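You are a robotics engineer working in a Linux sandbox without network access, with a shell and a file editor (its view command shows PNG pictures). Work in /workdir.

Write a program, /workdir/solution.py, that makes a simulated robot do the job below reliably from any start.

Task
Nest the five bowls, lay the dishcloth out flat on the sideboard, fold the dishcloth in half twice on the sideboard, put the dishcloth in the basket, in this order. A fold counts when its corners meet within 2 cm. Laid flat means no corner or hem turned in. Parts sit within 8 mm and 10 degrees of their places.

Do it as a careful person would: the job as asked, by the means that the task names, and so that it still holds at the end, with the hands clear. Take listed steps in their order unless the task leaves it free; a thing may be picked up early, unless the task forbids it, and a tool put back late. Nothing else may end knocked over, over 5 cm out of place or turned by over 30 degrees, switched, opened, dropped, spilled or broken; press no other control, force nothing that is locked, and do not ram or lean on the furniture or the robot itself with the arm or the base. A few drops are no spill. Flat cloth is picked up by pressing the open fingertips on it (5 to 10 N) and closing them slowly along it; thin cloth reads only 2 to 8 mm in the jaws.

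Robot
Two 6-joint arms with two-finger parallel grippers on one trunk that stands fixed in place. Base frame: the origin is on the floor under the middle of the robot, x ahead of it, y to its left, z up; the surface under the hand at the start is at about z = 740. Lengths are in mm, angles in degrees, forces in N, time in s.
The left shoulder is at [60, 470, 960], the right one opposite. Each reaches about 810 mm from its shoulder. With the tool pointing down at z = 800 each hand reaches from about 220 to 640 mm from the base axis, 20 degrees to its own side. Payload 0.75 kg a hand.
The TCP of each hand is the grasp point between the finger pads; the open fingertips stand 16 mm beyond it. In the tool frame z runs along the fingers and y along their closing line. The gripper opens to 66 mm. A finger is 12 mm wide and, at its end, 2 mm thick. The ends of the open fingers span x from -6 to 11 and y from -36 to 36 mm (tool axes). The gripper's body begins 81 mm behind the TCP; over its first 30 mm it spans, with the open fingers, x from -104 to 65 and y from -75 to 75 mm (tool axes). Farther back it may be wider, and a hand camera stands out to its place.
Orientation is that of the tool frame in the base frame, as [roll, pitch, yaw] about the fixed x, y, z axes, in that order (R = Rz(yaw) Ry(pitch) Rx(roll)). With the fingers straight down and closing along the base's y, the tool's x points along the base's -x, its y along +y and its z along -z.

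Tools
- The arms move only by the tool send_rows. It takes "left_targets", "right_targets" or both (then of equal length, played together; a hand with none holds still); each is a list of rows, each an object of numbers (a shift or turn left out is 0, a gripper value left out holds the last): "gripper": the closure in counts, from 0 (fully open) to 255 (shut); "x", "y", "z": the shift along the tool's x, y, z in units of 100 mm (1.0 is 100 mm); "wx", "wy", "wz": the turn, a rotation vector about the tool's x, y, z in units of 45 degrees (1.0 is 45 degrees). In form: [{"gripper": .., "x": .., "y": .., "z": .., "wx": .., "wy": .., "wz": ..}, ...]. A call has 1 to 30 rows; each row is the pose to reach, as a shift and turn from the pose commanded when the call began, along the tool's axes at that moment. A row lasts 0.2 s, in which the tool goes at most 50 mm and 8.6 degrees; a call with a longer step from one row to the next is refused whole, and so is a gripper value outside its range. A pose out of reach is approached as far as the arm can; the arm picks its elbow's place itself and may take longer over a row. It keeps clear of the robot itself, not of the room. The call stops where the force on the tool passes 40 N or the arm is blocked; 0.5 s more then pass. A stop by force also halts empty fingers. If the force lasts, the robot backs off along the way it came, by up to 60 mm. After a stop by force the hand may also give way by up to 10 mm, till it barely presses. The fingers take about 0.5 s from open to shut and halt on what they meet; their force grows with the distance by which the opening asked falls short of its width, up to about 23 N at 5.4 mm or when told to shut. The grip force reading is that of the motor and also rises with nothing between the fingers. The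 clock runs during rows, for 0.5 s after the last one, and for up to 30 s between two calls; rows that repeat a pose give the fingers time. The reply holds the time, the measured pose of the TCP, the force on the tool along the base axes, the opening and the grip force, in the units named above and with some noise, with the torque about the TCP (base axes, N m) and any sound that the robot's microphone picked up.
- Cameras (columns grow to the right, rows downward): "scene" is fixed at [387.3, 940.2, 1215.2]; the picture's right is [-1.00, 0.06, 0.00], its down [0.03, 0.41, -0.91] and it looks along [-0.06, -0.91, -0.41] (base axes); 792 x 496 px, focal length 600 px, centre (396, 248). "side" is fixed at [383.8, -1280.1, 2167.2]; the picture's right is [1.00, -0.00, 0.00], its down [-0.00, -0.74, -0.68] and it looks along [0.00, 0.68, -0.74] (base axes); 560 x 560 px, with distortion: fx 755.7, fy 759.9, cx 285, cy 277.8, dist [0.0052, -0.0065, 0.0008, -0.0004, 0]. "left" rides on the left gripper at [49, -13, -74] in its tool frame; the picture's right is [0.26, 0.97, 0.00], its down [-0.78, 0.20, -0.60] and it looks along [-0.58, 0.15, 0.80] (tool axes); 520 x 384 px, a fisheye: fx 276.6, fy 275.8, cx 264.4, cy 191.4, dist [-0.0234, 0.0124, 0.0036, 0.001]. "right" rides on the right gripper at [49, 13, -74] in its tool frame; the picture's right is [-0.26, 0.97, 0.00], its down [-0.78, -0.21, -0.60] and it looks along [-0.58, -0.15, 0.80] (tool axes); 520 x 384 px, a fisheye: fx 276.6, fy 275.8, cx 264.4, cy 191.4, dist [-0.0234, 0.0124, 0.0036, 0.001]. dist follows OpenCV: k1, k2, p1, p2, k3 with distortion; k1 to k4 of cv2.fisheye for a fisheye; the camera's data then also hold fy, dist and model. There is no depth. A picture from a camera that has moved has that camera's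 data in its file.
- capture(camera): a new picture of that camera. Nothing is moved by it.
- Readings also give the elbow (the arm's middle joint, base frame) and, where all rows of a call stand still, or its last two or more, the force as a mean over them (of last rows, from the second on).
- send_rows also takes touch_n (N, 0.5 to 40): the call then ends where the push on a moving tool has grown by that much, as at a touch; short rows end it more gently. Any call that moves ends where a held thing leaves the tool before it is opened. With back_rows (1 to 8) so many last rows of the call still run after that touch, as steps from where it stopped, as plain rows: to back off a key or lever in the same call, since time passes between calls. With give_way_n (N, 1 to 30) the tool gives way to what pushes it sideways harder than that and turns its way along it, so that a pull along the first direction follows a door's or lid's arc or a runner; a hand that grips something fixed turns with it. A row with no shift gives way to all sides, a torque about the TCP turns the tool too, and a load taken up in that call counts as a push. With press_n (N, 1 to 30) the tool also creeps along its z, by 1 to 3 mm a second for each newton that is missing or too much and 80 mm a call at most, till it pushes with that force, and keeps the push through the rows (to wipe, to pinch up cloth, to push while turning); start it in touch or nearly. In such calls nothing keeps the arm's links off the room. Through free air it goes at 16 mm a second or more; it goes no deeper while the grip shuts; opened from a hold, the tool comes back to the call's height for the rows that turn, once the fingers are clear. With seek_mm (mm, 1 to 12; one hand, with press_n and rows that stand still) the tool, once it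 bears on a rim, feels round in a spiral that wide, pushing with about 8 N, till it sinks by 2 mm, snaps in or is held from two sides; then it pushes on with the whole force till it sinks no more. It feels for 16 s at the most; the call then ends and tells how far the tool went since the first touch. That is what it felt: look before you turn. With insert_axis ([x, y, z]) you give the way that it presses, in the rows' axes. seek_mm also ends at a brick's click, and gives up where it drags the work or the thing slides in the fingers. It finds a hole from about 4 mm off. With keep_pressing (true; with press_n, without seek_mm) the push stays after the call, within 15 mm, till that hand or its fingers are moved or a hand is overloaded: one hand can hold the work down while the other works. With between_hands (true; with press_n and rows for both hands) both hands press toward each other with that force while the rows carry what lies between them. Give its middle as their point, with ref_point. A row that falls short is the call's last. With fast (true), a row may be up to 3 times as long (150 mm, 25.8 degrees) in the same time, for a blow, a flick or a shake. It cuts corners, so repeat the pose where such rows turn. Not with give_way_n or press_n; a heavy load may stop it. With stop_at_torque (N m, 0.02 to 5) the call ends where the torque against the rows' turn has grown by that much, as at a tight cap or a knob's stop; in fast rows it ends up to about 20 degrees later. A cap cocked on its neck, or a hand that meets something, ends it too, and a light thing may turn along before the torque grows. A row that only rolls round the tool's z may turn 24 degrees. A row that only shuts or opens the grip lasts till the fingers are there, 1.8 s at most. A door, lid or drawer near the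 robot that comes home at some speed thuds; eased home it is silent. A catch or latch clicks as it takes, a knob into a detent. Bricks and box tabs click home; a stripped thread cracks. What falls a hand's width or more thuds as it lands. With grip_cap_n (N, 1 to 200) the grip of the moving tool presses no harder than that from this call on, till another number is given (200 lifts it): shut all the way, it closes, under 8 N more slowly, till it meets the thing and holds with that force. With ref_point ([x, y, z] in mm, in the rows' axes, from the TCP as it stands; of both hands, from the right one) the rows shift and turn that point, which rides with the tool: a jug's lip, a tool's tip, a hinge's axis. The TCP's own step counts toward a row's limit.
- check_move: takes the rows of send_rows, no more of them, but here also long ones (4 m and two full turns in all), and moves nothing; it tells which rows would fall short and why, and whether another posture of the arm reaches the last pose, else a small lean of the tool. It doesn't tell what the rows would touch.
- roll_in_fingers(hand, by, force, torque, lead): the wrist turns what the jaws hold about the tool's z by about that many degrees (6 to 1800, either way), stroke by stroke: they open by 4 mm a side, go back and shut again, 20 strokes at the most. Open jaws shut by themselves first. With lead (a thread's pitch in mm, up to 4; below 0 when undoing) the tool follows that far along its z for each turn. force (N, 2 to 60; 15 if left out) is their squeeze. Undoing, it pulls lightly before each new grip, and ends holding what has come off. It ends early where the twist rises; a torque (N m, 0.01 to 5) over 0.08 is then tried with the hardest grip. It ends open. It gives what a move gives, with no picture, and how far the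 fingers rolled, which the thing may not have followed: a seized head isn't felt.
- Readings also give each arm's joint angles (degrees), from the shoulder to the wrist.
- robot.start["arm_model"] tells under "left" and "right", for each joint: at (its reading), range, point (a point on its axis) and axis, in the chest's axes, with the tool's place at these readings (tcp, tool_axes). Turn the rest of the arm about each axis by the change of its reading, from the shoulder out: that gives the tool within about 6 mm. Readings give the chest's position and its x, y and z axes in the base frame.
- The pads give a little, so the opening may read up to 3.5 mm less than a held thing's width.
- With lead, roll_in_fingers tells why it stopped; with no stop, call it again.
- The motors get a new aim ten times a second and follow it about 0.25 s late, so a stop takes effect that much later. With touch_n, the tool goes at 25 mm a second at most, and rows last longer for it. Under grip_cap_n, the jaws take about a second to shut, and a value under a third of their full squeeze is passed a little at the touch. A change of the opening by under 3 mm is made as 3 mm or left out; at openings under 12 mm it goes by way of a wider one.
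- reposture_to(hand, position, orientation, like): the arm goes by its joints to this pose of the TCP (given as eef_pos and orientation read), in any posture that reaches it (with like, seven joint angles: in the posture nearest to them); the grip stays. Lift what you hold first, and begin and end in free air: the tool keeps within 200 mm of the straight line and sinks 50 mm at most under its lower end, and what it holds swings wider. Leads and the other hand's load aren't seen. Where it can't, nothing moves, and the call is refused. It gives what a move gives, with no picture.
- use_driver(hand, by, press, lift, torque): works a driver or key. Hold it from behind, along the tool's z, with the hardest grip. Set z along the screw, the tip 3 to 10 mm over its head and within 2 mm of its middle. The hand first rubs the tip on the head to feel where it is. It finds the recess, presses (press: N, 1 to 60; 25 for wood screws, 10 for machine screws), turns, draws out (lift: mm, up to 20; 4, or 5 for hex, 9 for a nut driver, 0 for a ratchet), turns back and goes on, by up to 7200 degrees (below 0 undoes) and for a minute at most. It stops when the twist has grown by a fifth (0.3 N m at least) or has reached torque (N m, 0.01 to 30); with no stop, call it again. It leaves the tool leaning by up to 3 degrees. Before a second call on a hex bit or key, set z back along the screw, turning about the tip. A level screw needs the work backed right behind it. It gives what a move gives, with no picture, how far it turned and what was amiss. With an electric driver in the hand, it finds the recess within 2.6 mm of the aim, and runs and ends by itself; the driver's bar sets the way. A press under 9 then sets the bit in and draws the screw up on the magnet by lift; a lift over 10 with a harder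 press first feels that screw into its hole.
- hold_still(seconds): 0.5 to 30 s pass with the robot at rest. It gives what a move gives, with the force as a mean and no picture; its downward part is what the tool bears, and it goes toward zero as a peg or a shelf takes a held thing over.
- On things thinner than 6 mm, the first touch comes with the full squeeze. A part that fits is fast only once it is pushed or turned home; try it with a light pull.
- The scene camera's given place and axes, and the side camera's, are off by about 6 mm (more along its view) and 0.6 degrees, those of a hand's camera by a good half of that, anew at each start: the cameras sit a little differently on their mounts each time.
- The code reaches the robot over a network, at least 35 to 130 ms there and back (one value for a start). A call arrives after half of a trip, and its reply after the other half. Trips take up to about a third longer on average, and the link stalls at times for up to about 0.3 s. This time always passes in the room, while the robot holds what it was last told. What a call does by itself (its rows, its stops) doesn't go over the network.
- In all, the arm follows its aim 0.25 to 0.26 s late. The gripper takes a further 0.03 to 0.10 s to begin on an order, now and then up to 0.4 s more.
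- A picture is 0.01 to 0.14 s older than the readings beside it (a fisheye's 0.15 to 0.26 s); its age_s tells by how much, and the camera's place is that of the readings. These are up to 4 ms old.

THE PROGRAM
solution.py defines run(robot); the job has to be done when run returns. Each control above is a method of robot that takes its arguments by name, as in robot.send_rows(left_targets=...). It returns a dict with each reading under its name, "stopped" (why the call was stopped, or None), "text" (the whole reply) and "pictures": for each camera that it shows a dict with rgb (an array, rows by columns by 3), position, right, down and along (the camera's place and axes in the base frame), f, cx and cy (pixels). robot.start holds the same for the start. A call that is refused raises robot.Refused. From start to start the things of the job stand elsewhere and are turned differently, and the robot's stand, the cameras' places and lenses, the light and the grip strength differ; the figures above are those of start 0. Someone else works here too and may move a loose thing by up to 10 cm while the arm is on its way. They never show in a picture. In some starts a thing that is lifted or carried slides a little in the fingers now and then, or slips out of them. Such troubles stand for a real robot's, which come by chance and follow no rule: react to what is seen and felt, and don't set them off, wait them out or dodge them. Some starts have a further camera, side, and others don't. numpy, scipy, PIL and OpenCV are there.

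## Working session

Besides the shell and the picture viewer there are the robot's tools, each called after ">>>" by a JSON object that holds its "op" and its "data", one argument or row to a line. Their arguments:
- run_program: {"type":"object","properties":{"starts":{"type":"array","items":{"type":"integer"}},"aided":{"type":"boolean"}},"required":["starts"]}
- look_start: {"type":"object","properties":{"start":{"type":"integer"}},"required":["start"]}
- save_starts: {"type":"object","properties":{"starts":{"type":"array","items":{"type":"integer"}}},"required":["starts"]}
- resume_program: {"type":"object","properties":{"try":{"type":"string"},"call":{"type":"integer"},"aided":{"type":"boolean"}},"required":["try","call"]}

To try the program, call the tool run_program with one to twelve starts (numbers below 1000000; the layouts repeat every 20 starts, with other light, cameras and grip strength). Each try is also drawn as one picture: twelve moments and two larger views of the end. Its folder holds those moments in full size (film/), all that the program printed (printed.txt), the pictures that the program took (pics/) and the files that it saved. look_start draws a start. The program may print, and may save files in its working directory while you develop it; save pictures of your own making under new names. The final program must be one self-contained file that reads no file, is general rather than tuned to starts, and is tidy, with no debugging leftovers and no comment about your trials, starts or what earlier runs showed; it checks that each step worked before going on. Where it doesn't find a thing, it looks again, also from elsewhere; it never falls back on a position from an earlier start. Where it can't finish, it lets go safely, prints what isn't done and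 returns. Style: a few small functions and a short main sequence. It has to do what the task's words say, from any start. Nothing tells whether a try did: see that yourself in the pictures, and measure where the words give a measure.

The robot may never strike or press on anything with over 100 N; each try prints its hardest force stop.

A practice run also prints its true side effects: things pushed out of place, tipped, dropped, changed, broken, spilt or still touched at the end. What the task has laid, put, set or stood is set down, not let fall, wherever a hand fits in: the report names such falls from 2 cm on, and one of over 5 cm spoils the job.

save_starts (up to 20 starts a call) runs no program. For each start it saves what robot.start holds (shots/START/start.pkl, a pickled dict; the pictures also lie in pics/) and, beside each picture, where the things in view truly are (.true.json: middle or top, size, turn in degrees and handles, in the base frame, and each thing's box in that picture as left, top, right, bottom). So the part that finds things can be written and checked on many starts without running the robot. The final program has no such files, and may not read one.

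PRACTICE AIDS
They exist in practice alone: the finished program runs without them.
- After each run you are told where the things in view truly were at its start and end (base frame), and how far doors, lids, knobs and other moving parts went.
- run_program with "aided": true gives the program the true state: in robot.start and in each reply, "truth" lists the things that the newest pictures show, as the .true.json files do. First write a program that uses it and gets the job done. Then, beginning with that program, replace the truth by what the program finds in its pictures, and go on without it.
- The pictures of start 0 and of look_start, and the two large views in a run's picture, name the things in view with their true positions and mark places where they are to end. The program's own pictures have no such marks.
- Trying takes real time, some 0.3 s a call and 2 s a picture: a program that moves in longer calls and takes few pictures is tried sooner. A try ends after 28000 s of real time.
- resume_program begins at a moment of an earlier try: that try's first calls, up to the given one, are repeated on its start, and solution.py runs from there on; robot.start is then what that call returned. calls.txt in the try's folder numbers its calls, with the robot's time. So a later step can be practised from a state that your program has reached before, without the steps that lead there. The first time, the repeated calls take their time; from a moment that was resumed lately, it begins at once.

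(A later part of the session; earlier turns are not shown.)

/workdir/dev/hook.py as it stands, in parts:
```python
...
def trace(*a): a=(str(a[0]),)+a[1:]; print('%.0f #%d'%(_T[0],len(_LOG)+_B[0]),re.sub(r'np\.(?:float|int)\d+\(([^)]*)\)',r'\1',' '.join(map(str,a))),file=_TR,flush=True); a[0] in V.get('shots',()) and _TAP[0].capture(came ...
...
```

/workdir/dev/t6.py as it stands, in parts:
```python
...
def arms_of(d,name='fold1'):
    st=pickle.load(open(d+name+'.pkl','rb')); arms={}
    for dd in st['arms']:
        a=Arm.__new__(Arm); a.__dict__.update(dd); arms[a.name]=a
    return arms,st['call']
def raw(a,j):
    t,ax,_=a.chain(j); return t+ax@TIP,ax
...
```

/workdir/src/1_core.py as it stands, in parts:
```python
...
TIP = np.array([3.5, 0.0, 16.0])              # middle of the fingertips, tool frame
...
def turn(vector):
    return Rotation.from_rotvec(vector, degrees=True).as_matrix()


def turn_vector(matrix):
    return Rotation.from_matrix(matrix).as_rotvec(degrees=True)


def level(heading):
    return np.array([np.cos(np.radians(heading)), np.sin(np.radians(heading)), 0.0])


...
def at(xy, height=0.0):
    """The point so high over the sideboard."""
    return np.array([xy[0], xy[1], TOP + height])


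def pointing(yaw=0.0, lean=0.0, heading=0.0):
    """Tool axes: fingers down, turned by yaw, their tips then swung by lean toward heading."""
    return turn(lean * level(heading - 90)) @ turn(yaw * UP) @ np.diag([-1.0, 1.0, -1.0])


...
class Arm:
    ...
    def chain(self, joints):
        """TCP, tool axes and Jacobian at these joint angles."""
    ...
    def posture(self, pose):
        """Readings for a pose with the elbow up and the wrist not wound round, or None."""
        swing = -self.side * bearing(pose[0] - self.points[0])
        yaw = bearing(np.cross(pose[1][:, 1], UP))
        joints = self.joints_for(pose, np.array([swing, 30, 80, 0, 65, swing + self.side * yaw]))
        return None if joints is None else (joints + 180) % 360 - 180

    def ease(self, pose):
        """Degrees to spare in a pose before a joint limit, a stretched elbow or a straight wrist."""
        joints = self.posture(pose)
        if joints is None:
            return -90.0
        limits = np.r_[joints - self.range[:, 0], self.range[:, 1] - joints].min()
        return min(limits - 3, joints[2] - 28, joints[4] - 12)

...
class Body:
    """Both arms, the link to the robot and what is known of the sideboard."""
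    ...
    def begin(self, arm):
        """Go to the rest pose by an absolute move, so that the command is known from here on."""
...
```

```bash
cd /workdir && grep -v '!!' runs/074_start0/trace.txt | cut -c1-330
```

```text
3 #3 R0 L33 left hand would fall short: row 4 (row 4: the arm would meet the other arm; short by 21.0 mm and 0.0 degrees; another posture of the arm reaches the last pose)
3 #4 R0 L38 left hand would fall short: row 4 (row 4: the arm would meet the other arm; short by 6.0 mm and 0.0 degrees; another posture of the arm reaches the last pose)
3 #5 R0 L28 left hand would fall short: row 4 (row 4: the arm would meet the other arm; short by 36.0 mm and 0.0 degrees; another posture of the arm reaches the last pose)
3 #6 R-7 L30 left hand would fall short: row 4 (row 4: the arm would meet the other arm; short by 11.0 mm and 0.0 degrees; another posture of the arm reaches the last pose)
3 #7 R0 L33 y180 left hand would fall short: row 2, 3, 4 (row 2: the arm would meet the robot's body; short by 4.0 mm and 31.0 degrees; another posture of the arm reaches the last pose)
3 #8 R0 L25 y180 left hand would fall short: row 2, 3, 4 (row 2: the arm would meet the robot's body; short by 1.0 mm and 8.0 degrees; another posture of the arm reaches the last pose)
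3 #9 R0 L33 roll18 left hand would fall short: row 4 (row 4: the arm would meet the other arm; short by 9.0 mm and 0.0 degrees; another posture of the arm reaches the last pose)
3 #10 R0 L33 roll26 left hand would fall short: row 2, 3 (row 2: joint 6 at its end (1 is at the shoulder); short by 36.0 mm and 5.0 degrees; another posture of the arm reaches the last pose)
3 #11 R0 L33 y180 roll18 left hand would fall short: row 2, 3, 4 (row 2: the arm would meet the robot's body; short by 4.0 mm and 29.0 degrees; another posture of the arm reaches the last pose)
3 #12 skew-15 left hand would fall short: row 4 (row 4: the arm would meet the other arm; short by 24.0 mm and 0.0 degrees; another posture of the arm reaches the last pose)
3 #13 skewL-15 left hand would fall short: row 4 (row 4: the arm would meet the other arm; short by 24.0 mm and 0.0 degrees; another posture of the arm reaches the last pose)
3 #14 skewL+15 left hand would fall short: row 4 (row 4: the arm would meet the other arm; short by 21.0 mm and 0.0 degrees; no clear posture reaches the last pose from here; it does with the tool turned by [-12.0, -3.0, -8.0] degrees about the base axes)
3 #15 roll12 every row is in reach
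3 #16 turned every row is in reach
3 #17 turned18 left hand would fall short: row 4 (row 4: the arm would meet the other arm; short by 30.0 mm and 0.0 degrees; another posture of the arm reaches the last pose)
```

```bash
cd /workdir; cat src/4_bowls.py; cat dev/build.sh dev/n1.py; cd dev; cat > t7.py <<'E'
from t6 import *
for s in range(113,124):
    d='/workdir/runs/070_start%d/'%s
    arms,c0=arms_of(d); L,R=arms['left'],arms['right']
    out=[]
    for xr,xl,ll,lr in ((450,360,33,3),(444,352,33,0),(444,352,38,0)):
        P=[]
        for a,p in ((L,(at((xl,-45),7),pointing(0,ll,0))),(R,(at((xr,-45),4),pointing(0,lr,0)))):
            t,ax=raw(a,a.posture(p)); P.append(t-190*ax[:,2])
        out.append((round(np.linalg.norm(P[0]-P[1])),round(R.ease(p)),round(P[0][0])))
    print(s,out,round(pickle.load(open(d+'fold1.pkl','rb'))['front']),[round(R.ease((at((x,-50),z),pointing()))) for x,z in ((444,30),(425,100),(390,195))])
E
python3 t7.py
```

```text
# ---------------------------------------------------------------- nesting the bowls

BITE = 11.0                                   # how far the fingertips go down a bowl's wall
CARRY = 62.0                                  # height of a carried bowl's foot: over all the rims
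NARROWING = np.geomspace(12, 0.8, 10)
WATCH = at((380, -90), 170), pointing(90, 32, 90)     # from here the right hand sees the bowls
NEST_Y = 320.0                                # with the nest this far left, the cloth can be spread


def find_bowl(view, bowl, bowls, within=130):
    """Update the bowl's place from a view; False if it does not show there, standing upright."""
    sights, weights = bowl.sightings(view, bowls, within)
    if len(sights) < 18:
        return False
    height = bowl.place[2] - TOP
    middle = view.on_level(bowl.blob(view, within).mean(0), height + 0.7 * bowl.height)
    best, best_count = None, 0
    for start in (bowl.place, middle):
        xy = fit(lambda xy: bowl.misses(view, sights, at(xy, height)) * weights,
                 start[:2], (60, 60), NARROWING)
        count = (abs(bowl.misses(view, sights, at(xy, height))) < 2.5).sum()
        if count > best_count:
            best, best_count = xy, count
    span = bowl.rim / np.linalg.norm(middle - view.eye) * view.focal[0]
    if best_count < max(0.45 * len(sights), 0.4 * span):
        return False
    bowl.place = at(best, height)
    return True


def search_bowl(body, bowl):
    """Look for a bowl from over its last place, then from over other parts of the sideboard."""
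    bowl.place = at(bowl.place)
    for point in (bowl.place, at((400, 330)), at((520, 300)), at((480, 150)), at((360, 150))):
        view = overlook(body, body.left, point + 25 * UP, 270)
        for other in body.bowls:
            if other is not bowl and other.place[2] == TOP:
                find_bowl(view, other, body.bowls)
        if find_bowl(view, bowl, body.bowls, 250):
            return
    raise Unfinished(f"the {bowl.name} bowl was not found standing upright")


def rim_grip(bowl, foot, side, flip, lean):
    """Pose of the fingers astride the bowl's wall, at the heading that side names."""
    out = level(side)
    down, across = -unit(UP + bowl.flare * out), flip * unit(out - bowl.flare * UP)
    axes = np.column_stack([np.cross(across, down), across, down]) @ turn([0, lean, 0])
    return foot + UP * (bowl.height - BITE) + out * (bowl.rim - 1.3 - bowl.flare * BITE), axes


def grip_cost(body, bowl, foot, side, flip, lean):
    """How awkward a grip is for the left arm."""
    pose = rim_grip(bowl, foot, side, flip, lean)
    facing = abs(bearing(-pose[1][:, 0]))
    if body.room(pose) < 8 or facing > 125:
        return np.inf
    ease = min(body.left.ease(pose), body.left.ease(shifted(pose, CARRY * UP)))
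    return (np.inf if ease < 0 else max(0, 25 - ease) + max(0, 30 - body.room(pose))
            + 0.2 * abs(lean) + 0.02 * facing)


def plan_grip(body, bowl):
    """Choose a grip (side, flip, lean) that suits both the bowl's place and the nest's."""
    def crowding(side):
        finger = bowl.place + level(side) * (bowl.rim + 12)
        gap = min(apart(other.place, finger) - other.rim for other in body.bowls if other is not bowl)
        return 3 * max(0, 22 - gap)

    plans, sides = [], range(0, 360, 15)
    for flip in (-1, 1):
        for lean in (0, -12, 12, -24, 24):
            puts = np.array([grip_cost(body, bowl, body.bowls[0].place, side, flip, lean) for side in sides])
            for side in sides:
                cost = grip_cost(body, bowl, bowl.place, side, flip, lean) + crowding(side)
                plans.append((cost + (puts + swing_cost(np.array(sides) - side)).min(), side, flip, lean))
    if not np.isfinite(min(plans)[0]):
        raise Unfinished(f"the {bowl.name} bowl is out of reach")
    return min(plans)[1:]


def swing_cost(degrees):
    swing = abs((degrees + 180) % 360 - 180)
    return np.where(swing <= 90, 0.05 * swing, np.inf)


def pick_bowl(body, bowl):
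    """Line up over a bowl, take it by its rim and lift it; the grip that holds it."""
    arm = body.left
    for _ in range(5):
        planned, grip = bowl.place, plan_grip(body, bowl)
        lift = UP * (68 + BITE - bowl.height)
        travel(body, arm, shifted(rim_grip(bowl, planned, *grip), lift), width=OPEN, tolerance=2.5, rest=2)
        if not find_bowl(body.look(arm), bowl, body.bowls):
            search_bowl(body, bowl)
        elif apart(bowl.place, planned) < 12:
            break
        trace("MOVED", bowl.name, planned.round(), bowl.place.round())
    else:
        raise Unfinished(f"the {bowl.name} bowl could not be lined up")
    trace("pick", bowl.name, bowl.place.round(1), (bowl.place - planned).round(1), grip)
    pose = rim_grip(bowl, bowl.place, *grip)
    body.fingers([arm], 22)
    body.go({arm: [shifted(pose, 22 * unit(UP + bowl.flare * level(grip[0]))), pose]}, speed=70, tolerance=1.2)
    body.fingers([arm], 0, rows=4)
    carry(body, [{arm: shifted(pose, CARRY * UP)}], speed=90)
    return grip


def follow_nest(body, view):
    """If a view shows that the nest has been moved, note its new place and return True."""
    base = body.bowls[0]
    before = base.place
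    if not find_bowl(view, base, body.bowls) or apart(base.place, before) < 10:
        trace("watch", (base.place - before).round(1))
        base.place = before
        return False
    trace("NEST MOVED", before.round(), base.place.round())
    for bowl in body.bowls[1:]:
        if bowl.place[2] > TOP:
            bowl.place = bowl.place + base.place - before
    return True


def lower_into_nest(body, bowl, grip):
    """Carry the held bowl over the nest, which the other hand's camera watches, and set it in."""
    arm, base, host = body.left, body.bowls[0], body.bowls[body.bowls.index(bowl) - 1]
    for _ in range(4):
        put = min(range(0, 360, 15), key=lambda side: (
            grip_cost(body, bowl, base.place, side, *grip[1:]) + swing_cost(side - grip[0])))
        carry(body, [{arm: rim_grip(bowl, at(base.place, CARRY), put, *grip[1:])}], speed=130, tolerance=2)
        if not follow_nest(body, body.look(body.right)):
            break
    middle, seat = (host.place + base.place) / 2 + level(put), base.height - bowl.height
    carry(body, [{arm: rim_grip(bowl, at(middle, seat + 26), put, *grip[1:])}], speed=80, tolerance=1.2)
    trace("held", bowl.name, 11)
    body.go({arm: [rim_grip(bowl, at(middle, seat + 11), put, *grip[1:])]}, speed=40)
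    body.fingers([arm], 8, rows=3)
    body.go({arm: [shifted(arm.goal, 22 * unit(UP + bowl.flare * level(put)))]}, speed=60, rest=0)


def is_nested(body, bowl):
    """Look whether the bowl sits upright in the middle of the nest."""
    base, before = body.bowls[0], bowl.place
    for distance in (190, 250):
        view = overlook(body, body.left, at(base.place, 50), distance)
        bowl.place = at(base.place, base.height - bowl.height)
        if find_bowl(view, bowl, body.bowls, 60) and apart(bowl.place, base.place) < 9:
            trace("nested", bowl.name, (bowl.place - base.place).round(1))
            return True
        trace("NOT NESTED", bowl.name, (bowl.place - base.place).round(1))
        bowl.place = before
        follow_nest(body, view)
    return False


def nest_bowls(body):
    for bowl in body.bowls[1:]:
        for _ in range(4):
            try:
                travel(body, body.right, WATCH, rest=0)
                lower_into_nest(body, bowl, pick_bowl(body, bowl))
            except Mishap as why:
                trace("MISHAP", why)
                bowl.place = at(body.left.pose[0])
                let_go(body, [body.left])
            if is_nested(body, bowl):
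                break
            search_bowl(body, bowl)
        else:
            raise Unfinished(f"the {bowl.name} bowl could not be nested")


def make_room(body):
    """Push the nest to the left, cradled between the open fingertips, till the cloth has room."""
    arm, base = body.left, body.bowls[0]

    def cradle(foot_y, height):
        return at((base.place[0], foot_y - 44), height), pointing(90, 24, 90)

    for _ in range(3):
        if base.place[1] > NEST_Y - 25:
            return
        travel(body, arm, cradle(base.place[1] - 22, 75), width=OPEN, rest=2)
        if follow_nest(body, body.look(arm)):
            continue
        body.go({arm: [cradle(base.place[1] - 16, 18)]}, speed=70, tolerance=2)
        body.go({arm: [cradle(NEST_Y, 18)]}, speed=40, rest=2)
        body.go({arm: [cradle(NEST_Y - 20, 22), cradle(NEST_Y - 25, 80)]}, speed=70)
        view = overlook(body, arm, at((base.place[0], NEST_Y), 50), 250)
        for bowl in body.bowls:
            bowl.place = np.array([bowl.place[0], NEST_Y, bowl.place[2]])
        follow_nest(body, view)
    raise Unfinished("the nest could not be pushed aside to make room for the cloth")


#!/bin/sh
cd /workdir; cat src/[1-8]_*.py dev/hook.py dev/$1 > solution.py; python3 -m py_compile solution.py; python3 -m pyflakes solution.py 2>/dev/null | grep -v "imported but\|redefinition"; date
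def vary(robot):
    k=lot(robot,1009)
    V.update([dict(w1=41,f1=9,half1=0),dict(w1=66,f1=5,half1=33)][k%2])
    V['rise']=np.roll([7,9,11,13],k//2%4).tolist()
    V['shots']=('hang','low','FOLD1','QUARTER')
113 [(190, 7, 257), (202, 6, 249), (217, 6, 235)] 242 [10, 18, 23]
114 [(182, 7, 271), (194, 6, 263), (209, 6, 249)] 247 [10, 18, 23]
115 [(183, 7, 263), (195, 6, 255), (209, 6, 242)] 248 [10, 18, 23]
116 [(184, 9, 261), (196, 7, 253), (211, 7, 240)] 263 [11, 20, 25]
117 [(195, 8, 240), (207, 7, 232), (222, 7, 218)] 254 [10, 19, 24]
118 [(184, 7, 254), (195, 6, 246), (210, 6, 233)] 250 [9, 18, 23]
119 [(188, 7, 254), (199, 6, 246), (214, 6, 232)] 253 [10, 19, 24]
120 [(167, 7, 279), (179, 6, 271), (194, 6, 257)] 251 [9, 18, 23]
121 [(181, 8, 260), (193, 7, 252), (207, 7, 238)] 256 [10, 19, 24]
122 [(193, 8, 258), (205, 7, 250), (220, 7, 237)] 251 [10, 19, 24]
123 [(193, 7, 248), (204, 6, 240), (219, 6, 227)] 249 [10, 18, 23]
```

```bash
cd /workdir/dev; cat > t8.py <<'E'
from t6 import *
for s,ns in ((117,(271,272,273,274)),(118,(262,263,264,265,273,274)),(123,(282,283,284,285)),(120,(256,257,258))):
    d='/workdir/runs/070_start%d/'%s
    LOG,_=pickle.load(open(d+'log.pkl','rb'))
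    arms,c0=arms_of(d); print(s,[a.offset.round(1).tolist() for a in arms.values()])
    for n in ns:
        nm,k,r=LOG[n-1]
        if 'left_eef_pos' in r: print(' ',n,nm,'meet' in r['text'],np.round(r['left_eef_pos']),np.round(r['left_orientation']),np.round(r['right_eef_pos']),np.round(r['right_orientation']),r['left_width'],r['right_width'],np.round(r['left_elbow']),np.round(r['right_elbow']))
E
python3 t8.py
```

```text
117 [[-2.0, -0.5, 0.2, 5.5, -0.3, 4.0], [-1.0, 0.1, -0.8, 1.1, 2.9, -1.2]]
  271 send_rows False [371. -62. 796.] [174.  37. 172.] [475. -41. 785.] [ 180.    5. -178.] 66.1 66.1 [ 156.  198. 1062.] [ 259. -257. 1052.]
  272 send_rows False [371. -65. 780.] [174.  37. 172.] [476. -39. 772.] [ 179.    5. -178.] 66.1 66.1 [ 157.  194. 1050.] [ 260. -255. 1045.]
  273 send_rows True [369. -62. 775.] [173.  37. 171.] [474. -38. 767.] [ 179.    5. -177.] 66.1 66.1 [ 157.  194. 1050.] [ 259. -254. 1045.]
  274 send_rows True [370. -64. 776.] [174.  37. 172.] [473. -39. 758.] [ 180.    5. -177.] 66.1 66.1 [ 157.  194. 1050.] [ 260. -253. 1039.]
118 [[-0.3, -0.4, 0.3, -0.5, 0.7, -1.4], [-0.8, -0.7, 0.5, 3.4, -0.9, 5.3]]
  262 send_rows False [378. -57. 771.] [-178.   32. -178.] [481. -53. 770.] [-176.    4. -173.] 65.7 65.4 [ 168.  202. 1060.] [ 264. -255. 1035.]
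  263 send_rows False [377. -53. 769.] [-179.   32. -179.] [482. -52. 771.] [-176.    4. -173.] 65.7 65.4 [ 168.  202. 1060.] [ 264. -255. 1035.]
  264 send_rows True [378. -53. 770.] [-179.   33. -179.] [482. -52. 772.] [-176.    4. -173.] 65.7 65.4 [ 168.  202. 1060.] [ 264. -255. 1035.]
  265 send_rows False [379. -57. 773.] [-178.   33. -178.] [482. -53. 760.] [-176.    4. -173.] 65.7 65.4 [ 168.  202. 1060.] [ 265. -254. 1029.]
  273 send_rows False [380. -58. 774.] [-178.   33. -178.] [481. -54. 761.] [-176.    4. -173.] 1.9 2.5 [ 168.  202. 1059.] [ 265. -254. 1031.]
  274 send_rows True [380. -57. 776.] [-178.   33. -178.] [484. -51. 775.] [-176.    4. -172.] 1.9 2.5 [ 168.  202. 1060.] [ 265. -254. 1030.]
123 [[-1.0, -0.2, 0.1, 2.2, 1.7, -1.5], [-0.3, -0.3, 0.6, 1.0, -0.2, 0.9]]
  282 send_rows False [369. -59. 780.] [-178.   35. -178.] [473. -47. 777.] [-179.    3. -176.] 2.8 2.8 [ 160.  200. 1063.] [ 262. -256. 1044.]
  283 send_rows False [361. -59. 850.] [-179.   35. -177.] [465. -46. 847.] [-179.    3. -176.] 2.8 2.8 [ 151.  212. 1097.] [ 252. -263. 1078.]
  284 send_rows True [355. -55. 913.] [-178.   35.  177.] [460. -50. 909.] [-179.    1.  178.] 2.8 2.8 [ 144.  234. 1136.] [ 252. -265. 1082.]
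  285 send_rows False [352. -49. 962.] [-178.   36.  173.] [456. -53. 962.] [179.   2. 174.] 2.8 2.8 [ 137.  252. 1160.] [ 253. -265. 1079.]
120 [[2.9, 0.2, -0.1, -9.0, -0.2, 3.9], [0.5, -0.5, 0.1, -0.2, -1.0, -0.8]]
  256 send_rows False [379. 107. 791.] [-179.   26. -174.] [478. -48. 783.] [-179.    2.  179.] 66.0 66.0 [ 174.  285. 1175.] [ 266. -257. 1035.]
  257 send_rows False [382. -31. 777.] [-179.   25. -176.] [478. -48. 782.] [-179.    2.  179.] 66.0 66.0 [ 180.  216. 1080.] [ 267. -257. 1035.]
  258 send_rows False [383. -32. 765.] [-178.   25. -176.] [477. -49. 765.] [-179.    1.  179.] 66.0 66.0 [ 181.  213. 1073.] [ 268. -256. 1026.]
```

```bash
cd /workdir && cat > dev/n4.py <<'E'
def vary(robot): pass
def main(robot):
    body=Body(robot); L,R=body.arms
    for arm in body.arms: body.begin(arm)
    def rows(arm,poses):
        tcp0,ax0,_=arm.chain(arm.command); out=[]
        for p in poses:
            r=np.r_[(p[0]-p[1]@TIP-tcp0)@ax0/100,turn_vector(ax0.T@p[1])/45]
            out.append(dict(zip(("x","y","z","wx","wy","wz"),r.tolist())))
        return out
    def test(tag,al,ar,h=0,c=(444,-45)):
        PR=at(c,5),ar; out=[]
        for dy,dz in ((-15,0),(0,0),(15,0),(0,15)):
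            ok=''
            for s in (60,75,90,105):
                a=(at(c,8)-s*level(h)+[0,200,30],al); b=(at(c,8+dz)-s*level(h)+dy*level(h+90),al)
                t=robot.check_move(left_targets=rows(L,[a,b]),right_targets=rows(R,[PR]*2))['text']
                ok+='.' if 'every row' in t else 'X' if 'other arm' in t else 'b' if 'body' in t else '?'
            out.append(ok)
        trace(tag,out)
    X=lambda a:turn([a,0,0])
    test('R0 L33',pointing(0,33,0),pointing())
    test('R4 L33',pointing(0,33,0),pointing(0,4,0))
    test('R0 L38',pointing(0,38,0),pointing())
    test('R0 L26',pointing(0,26,0),pointing())
    test('R0 L20',pointing(0,20,0),pointing())
    test('R0 L33 roll8',X(-8)@pointing(0,33,0),pointing())
    test('R0 L33 roll-6',X(6)@pointing(0,33,0),pointing())
    test('Rroll-5 L33',pointing(0,33,0),X(-5)@pointing())
    test('skewL-10',pointing(-10,33,-10),pointing(0))
    test('skewL+10',pointing(10,33,10),pointing(0))
    test('skewR-10',pointing(0,33,0),pointing(-10))
    test('skewR+10',pointing(0,33,0),pointing(10))
E
sh dev/build.sh n4.py
```

```text
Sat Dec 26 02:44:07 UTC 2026
```

>>> {"op": "run_program", "data": {
  "starts": [0]
}}

```text
start 0: the program ran to its end; ended at 22 s after 194 calls; force stops 0; side effects: none; picture: runs/075_start0/film.png
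truly, at the start (base frame, mm): blue prep bowl middle [337.0, 271.0, 765.0], turned -92.0 degrees; green prep bowl middle [542.0, 370.0, 763.0], turned -90.0 degrees; yellow prep bowl middle [436.0, 351.0, 761.0], turned -90.0 degrees; orange prep bowl middle [562.0, 136.0, 759.0], turned -85.0 degrees; red prep bowl middle [501.0, 243.0, 757.0], turned -108.0 degrees; dishcloth middle [417.0, -28.0, 753.0], its own corners [[337.0, 77.0, 741.0], [332.0, -116.0, 741.0], [520.0, -131.0, 751.0], [513.0, 60.0, 741.0]], 40% lying open; sideboard top [448.0, -30.0, 740.0], turned 90.0 degrees; cloth basket top [440.0, -355.0, 744.0], turned -90.0 degrees; basket middle [440.0, -355.0, 762.0], turned -90.0 degrees
truly, at the end (base frame, mm): blue prep bowl middle [337.0, 271.0, 765.0], turned -92.0 degrees; green prep bowl middle [542.0, 370.0, 763.0], turned -90.0 degrees; yellow prep bowl middle [436.0, 351.0, 761.0], turned -90.0 degrees; orange prep bowl middle [562.0, 136.0, 759.0], turned -85.0 degrees; red prep bowl middle [501.0, 243.0, 757.0], turned -108.0 degrees; dishcloth middle [417.0, -28.0, 753.0], its own corners [[337.0, 77.0, 741.0], [332.0, -116.0, 741.0], [520.0, -131.0, 751.0], [513.0, 60.0, 741.0]], 40% lying open; sideboard top [448.0, -30.0, 740.0], turned 90.0 degrees; cloth basket top [440.0, -355.0, 744.0], turned -90.0 degrees; basket middle [440.0, -355.0, 762.0], turned -90.0 degrees
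```

```bash
cd /workdir && grep -v '!!' runs/075_start0/trace.txt | cut -c1-330
```

```text
3 #18 R0 L33 ['....', '....', '....', '....']
3 #34 R4 L33 ['X...', 'X...', 'X...', 'X...']
3 #50 R0 L38 ['....', '....', '....', '....']
3 #66 R0 L26 ['X...', 'X...', 'X...', 'XX..']
3 #82 R0 L20 ['XX..', 'XX..', 'XX..', 'XXX.']
3 #98 R0 L33 roll8 ['....', '....', '....', '....']
3 #114 R0 L33 roll-6 ['....', '....', '....', '....']
3 #130 Rroll-5 L33 ['....', '....', '....', '....']
3 #146 skewL-10 ['....', '....', '....', '....']
3 #162 skewL+10 ['....', '....', '....', '....']
3 #178 skewR-10 ['....', '....', '....', '....']
3 #194 skewR+10 ['....', '....', '....', '....']
```

```bash
cd /workdir; wc -l src/*.py dev/hook.py; cat src/1_core.py
```

```text
  307 src/1_core.py
   63 src/2_ways.py
  279 src/3_view.py
  196 src/4_bowls.py
  118 src/5_cloth_view.py
  290 src/6_cloth.py
   27 src/7_main.py
   63 dev/hook.py
 1343 total
"""Nest five bowls, spread a dishcloth, fold it in half twice and lay it in the basket.

Lengths are in mm and angles in degrees, in the robot's base frame. The arms' readings are
off by several degrees, so they are first calibrated against what the hand cameras see.
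"""
import cv2
import numpy as np
from scipy.spatial.transform import Rotation

TOP = 740.0                                   # height of the sideboard's top
UP = np.array([0.0, 0.0, 1.0])
OPEN = 66.0                                   # widest opening of the fingers
TIP = np.array([3.5, 0.0, 16.0])              # middle of the fingertips, tool frame
HAND = np.array([(x, side * y, z) for side in (-1, 1) for x, y, z in [   # the hand's outermost points
    (-106, 24, -92), (-106, 24, -140), (-37, 75, -65), (37, 75, -65), (-37, 75, -105), (37, 75, -105),
    (67, 28, -70), (-32, 55, -45), (32, 55, -45), (-40, 40, -210), (40, 40, -210)]], float)


class Unfinished(Exception):
    """A step of the job could not be done."""


class Mishap(Unfinished):
    """A try at a step went wrong; it may be made again."""


# ---------------------------------------------------------------- geometry

def unit(v):
    return v / np.maximum(np.linalg.norm(v, axis=-1, keepdims=True), 1e-9)


def turn(vector):
    return Rotation.from_rotvec(vector, degrees=True).as_matrix()


def turn_vector(matrix):
    return Rotation.from_matrix(matrix).as_rotvec(degrees=True)


def level(heading):
    return np.array([np.cos(np.radians(heading)), np.sin(np.radians(heading)), 0.0])


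def bearing(vector):
    return np.degrees(np.arctan2(vector[1], vector[0]))


def apart(a, b):
    """Distance between two points, seen from above."""
    return np.linalg.norm(a[:2] - b[:2])


def at(xy, height=0.0):
    """The point so high over the sideboard."""
    return np.array([xy[0], xy[1], TOP + height])


def pointing(yaw=0.0, lean=0.0, heading=0.0):
    """Tool axes: fingers down, turned by yaw, their tips then swung by lean toward heading."""
    return turn(lean * level(heading - 90)) @ turn(yaw * UP) @ np.diag([-1.0, 1.0, -1.0])


def fit(misses, expected, spread, scales, start=None):
    """Parameters that make the misses (pixels) small, outliers aside, and stay near the expected.

    One Gauss-Newton step is made for each scale, the size of miss that still counts in full."""
    x = np.array(expected if start is None else start, float)
    stiffness = (3.0 / np.asarray(spread, float)) ** 2
    for scale in scales:
        here = misses(x)
        slopes = np.array([misses(x + step) - here for step in np.eye(len(x)) * 0.02]) / 0.02
        weighted = slopes / (1 + (here / scale) ** 2)
        x -= np.linalg.solve(weighted @ slopes.T + np.diag(stiffness),
                             weighted @ here + stiffness * (x - expected))
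    return x


# ---------------------------------------------------------------- arms

class Arm:
    """One arm. Poses are (fingertip point, tool axes), corrected by the calibration."""
    JOINTS = [0, 1, 3, 4, 5, 6]
    FRICTION = np.array([0.12, 0.95, 0.35, 0.12, 0.17, 0.12])     # each joint's dead band
    GIVE = np.array([0.33, 0.36, 0.2, 0.5, 0.15, 0.8])            # its yield, degrees per N m

    def __init__(self, name, start):
        model = start["arm_model"][name]
        chest, axes = np.array(start["chest position"]), np.array(start["chest axes"])
        self.name, self.side = name, 1 if name == "left" else -1
        self.zero, self.range = (np.array(model[key])[self.JOINTS] for key in ("at", "range"))
        self.points = chest + np.array(model["point"])[self.JOINTS] @ axes
        self.axes = unit(np.array(model["axis"])[self.JOINTS] @ axes)
        self.tool = (chest + model["tcp"] @ axes,
                     Rotation.from_matrix((model["tool_axes"] @ axes).T).as_matrix())
        self.offset = np.zeros(6)             # true joint angles less their readings
        self.read(start)
        self.rebase()
        tcp, axes, _ = self.chain(self.joints)
        picture = start["pictures"][name]
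        lens = np.array([picture[key] for key in ("right", "down", "along")]).T
        self.mount = ((picture["position"] - tcp) @ axes,
                      Rotation.from_matrix(axes.T @ lens).as_matrix())

    def chain(self, joints):
        """TCP, tool axes and Jacobian at these joint angles."""
        spin, shift, points, axes = np.eye(3), np.zeros(3), [], []
        turns = turn(self.axes * (joints - self.zero)[:, None])
        for step, point, axis in zip(turns, self.points, self.axes):
            points.append(spin @ point + shift)
            axes.append(spin @ axis)
            shift, spin = shift + spin @ (point - step @ point), spin @ step
        tcp, axes = spin @ self.tool[0] + shift, np.array(axes)
        jacobian = np.vstack([np.radians(np.cross(axes, tcp - points)).T, 3 * axes.T])
        return tcp, spin @ self.tool[1], jacobian

    def solve(self, tcp, axes, joints):
        """Joint angles near the given ones for a pose of the TCP, or None."""
        for _ in range(30):
            here, now, jacobian = self.chain(joints)
            miss = np.r_[tcp - here, 3 * turn_vector(axes @ now.T)]
            if np.linalg.norm(miss) < 0.03:
                return joints
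            step = np.linalg.solve(jacobian.T @ jacobian + 0.01 * np.eye(6), jacobian.T @ miss)
            joints = joints + step / max(1.0, abs(step).max() / 25)
        return None

    def joints_for(self, pose, near):
        """Readings at which the fingertips truly have this pose, or None."""
        joints = self.solve(pose[0] - pose[1] @ TIP, pose[1], near + self.offset)
        return None if joints is None else joints - self.offset

    def pose_at(self, joints):
        tcp, axes, _ = self.chain(joints + self.offset)
        return tcp + axes @ TIP, axes

    def posture(self, pose):
        """Readings for a pose with the elbow up and the wrist not wound round, or None."""
        swing = -self.side * bearing(pose[0] - self.points[0])
        yaw = bearing(np.cross(pose[1][:, 1], UP))
        joints = self.joints_for(pose, np.array([swing, 30, 80, 0, 65, swing + self.side * yaw]))
        return None if joints is None else (joints + 180) % 360 - 180

    def ease(self, pose):
        """Degrees to spare in a pose before a joint limit, a stretched elbow or a straight wrist."""
        joints = self.posture(pose)
        if joints is None:
            return -90.0
        limits = np.r_[joints - self.range[:, 0], self.range[:, 1] - joints].min()
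        return min(limits - 3, joints[2] - 28, joints[4] - 12)

    def read(self, reply):
        axes = Rotation.from_euler("xyz", reply[self.name + "_orientation"], degrees=True)
        joints = np.array(reply[self.name + "_joint angles"])[self.JOINTS]
        exact = self.solve(np.array(reply[self.name + "_eef_pos"]), axes.as_matrix(), joints)
        self.joints = joints if exact is None else exact
        self.width = reply[self.name + "_width"]
        self.force = np.array(reply[self.name + "_force"])
        shoulder = self.chain(self.joints)[2][:, 1]
        torque = np.degrees(shoulder[:3]) @ self.force + 1000 * shoulder[3:] / 3 @ reply[self.name + "_moment"]
        self.load = torque / np.degrees(shoulder[2])      # upward force, as the shoulder feels it

    def rebase(self):
        """Take the present readings as the command, as the robot does after a stop."""
        self.aim = self.command = self.joints
        self.lead = np.zeros(6)               # slack taken up in the way each joint last moved
        self.sag = np.zeros(6)                # what the command needs beyond the aim

    @property
    def pose(self):
        return self.pose_at(self.joints)

    @property
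    def holding(self):
        return 0.8 < self.width < 8

    @property
    def goal(self):
        return self.pose_at(self.aim)

    def commands_along(self, poses, press):
        """Joint commands that lead through the poses, bearing down with a force, slack taken up."""
        aim, lead, commands = self.aim, self.lead, []
        for pose in poses:
            joints = self.joints_for(pose, aim)
            if joints is None:
                raise Unfinished(f"the {self.name} hand cannot reach {pose[0].round()}")
            aim, lead = joints, np.clip(lead + 5 * (joints - aim), -self.FRICTION, self.FRICTION)
            torque = -press * np.degrees(self.chain(aim)[2][2]) / 1000 if press else 0.0
            commands.append(aim + lead + self.sag + self.GIVE * torque)
        return commands, aim, lead

    def row(self, base, command):
        """The row that takes the arm from one joint command to another."""
        (tcp0, axes0, _), (tcp, axes, _) = self.chain(base), self.chain(command)
        return np.r_[(tcp - tcp0) @ axes0 / 100, turn_vector(axes0.T @ axes) / 45]


def between(start, end, share):
    return (start[0] + share * (end[0] - start[0]),
            turn(share * turn_vector(end[1] @ start[1].T)) @ start[1])


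def shifted(pose, shift):
    return pose[0] + shift, pose[1]


class Body:
    """Both arms, the link to the robot and what is known of the sideboard."""

    def __init__(self, robot):
        self.robot = robot
        self.left, self.right = Arm("left", robot.start), Arm("right", robot.start)
        self.arms = (self.left, self.right)
        self.front = self.wall = None         # x of the top's front and back edges
        self.bowls = bowl_set()

    def send(self, commands, grip=None, **options):
        """Play joint commands {arm: [...]}, with openings per row; False if the robot stopped."""
        trail = {arm: [arm.command] for arm in commands}
        widths = []
        for index in range(len(next(iter(commands.values())))):
            steps = [arm.row(trail[arm][-1], commands[arm][index]) for arm in commands]
            parts = int(max(max(np.linalg.norm(s[:3]) / 0.46, np.linalg.norm(s[3:]) / 0.18)
                            for s in steps)) + 1
            for arm in commands:
                trail[arm] += list(np.linspace(trail[arm][-1], commands[arm][index], parts + 1)[1:])
            widths += [None if grip is None else grip[index]] * parts
        for first in range(0, len(widths), 30):
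            targets = {}
            for arm in commands:
                rows = []
                for command, width in zip(trail[arm][first + 1:first + 31], widths[first:]):
                    row = arm.row(trail[arm][first], command).tolist()
                    rows.append(dict(zip(("x", "y", "z", "wx", "wy", "wz"), row)))
                    if width is not None:
                        rows[-1]["gripper"] = float(255 * (1 - width / OPEN))
                targets[arm.name + "_targets"] = rows
                arm.command = command
            reply = self.robot.send_rows(**targets, **options)
            for arm in self.arms:
                arm.read(reply)
            if reply["stopped"] or "out of reach" in reply["text"]:
                for arm in commands:
                    arm.rebase()
                return False
        return True

    def move(self, routes, speed=180.0, width=None, rest=1, press=0.0, **options):
        """Take arms through their poses {arm: [...]} in step; False if the robot stopped."""
        trails = {arm: [arm.goal] for arm in routes}
        for index in range(len(next(iter(routes.values())))):
            legs = [(trails[arm][-1], routes[arm][index]) for arm in routes]
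            rows = int(max(max(np.linalg.norm(b[0] - a[0]) / (0.2 * speed),
                               np.linalg.norm(turn_vector(b[1] @ a[1].T)) / 7) for a, b in legs)) + 1
            for arm, (start, end) in zip(routes, legs):
                trails[arm] += [between(start, end, k / rows) for k in range(1, rows + 1)]
        plans = {arm: arm.commands_along(trail[1:] + trail[-1:] * rest, press)
                 for arm, trail in trails.items()}
        commands = {arm: plan[0] for arm, plan in plans.items()}
        for arm, plan in plans.items():
            arm.aim, arm.lead = plan[1:]
        count = len(next(iter(commands.values())))
        return self.send(commands, None if width is None else [width] * count, **options)

    def go(self, routes, tolerance=None, **how):
        """Move through free air and, with a tolerance, correct until the readings are within it."""
        if not self.move(routes, **how):
            raise Mishap("an arm was stopped on its way")
        for _ in range(5 if tolerance else 0):
            off = [arm for arm in routes if np.linalg.norm(arm.pose[0] - arm.goal[0]) > tolerance]
            if not off:
                break
            for arm in off:
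                miss = arm.aim - arm.joints
                arm.lead = np.where(abs(miss) > 0.1, np.sign(miss) * arm.FRICTION, arm.lead)
                arm.sag = np.clip(arm.sag + miss * (abs(miss) > 0.1), -2, 2)
            self.send({arm: [arm.aim + arm.lead + arm.sag] * 2 for arm in off})

    def fingers(self, arms, width, rows=1):
        """Bring the fingers to an opening, over so many rows."""
        widths = np.linspace(max(arm.width for arm in arms), width, rows + 1)[1:]
        return self.send({arm: [arm.command] * rows for arm in arms}, list(widths))

    def room(self, pose):
        """How far the hand stays from the wall and from the robot's stand."""
        depth = pose[0][0] + (HAND - TIP) @ pose[1][0]
        return min(self.wall - depth.max(), depth.min() - self.front + 50)

    def park_pose(self, arm):
        return at((340, 400 * arm.side), 210), pointing()

    def begin(self, arm):
        """Go to the rest pose by an absolute move, so that the command is known from here on."""
        tip, axes = self.park_pose(arm)
        angles = Rotation.from_matrix(axes).as_euler("xyz", degrees=True)
        reply = self.robot.reposture_to(hand=arm.name, position=(tip - axes @ TIP).tolist(),
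                                        orientation=angles.tolist())
        arm.read(reply)
        arm.rebase()
        arm.aim = arm.command = arm.joints_for((tip, axes), arm.joints)

    def look(self, arm):
        picture = self.robot.capture(camera=arm.name)["pictures"][arm.name]
        return View(picture, arm)
```

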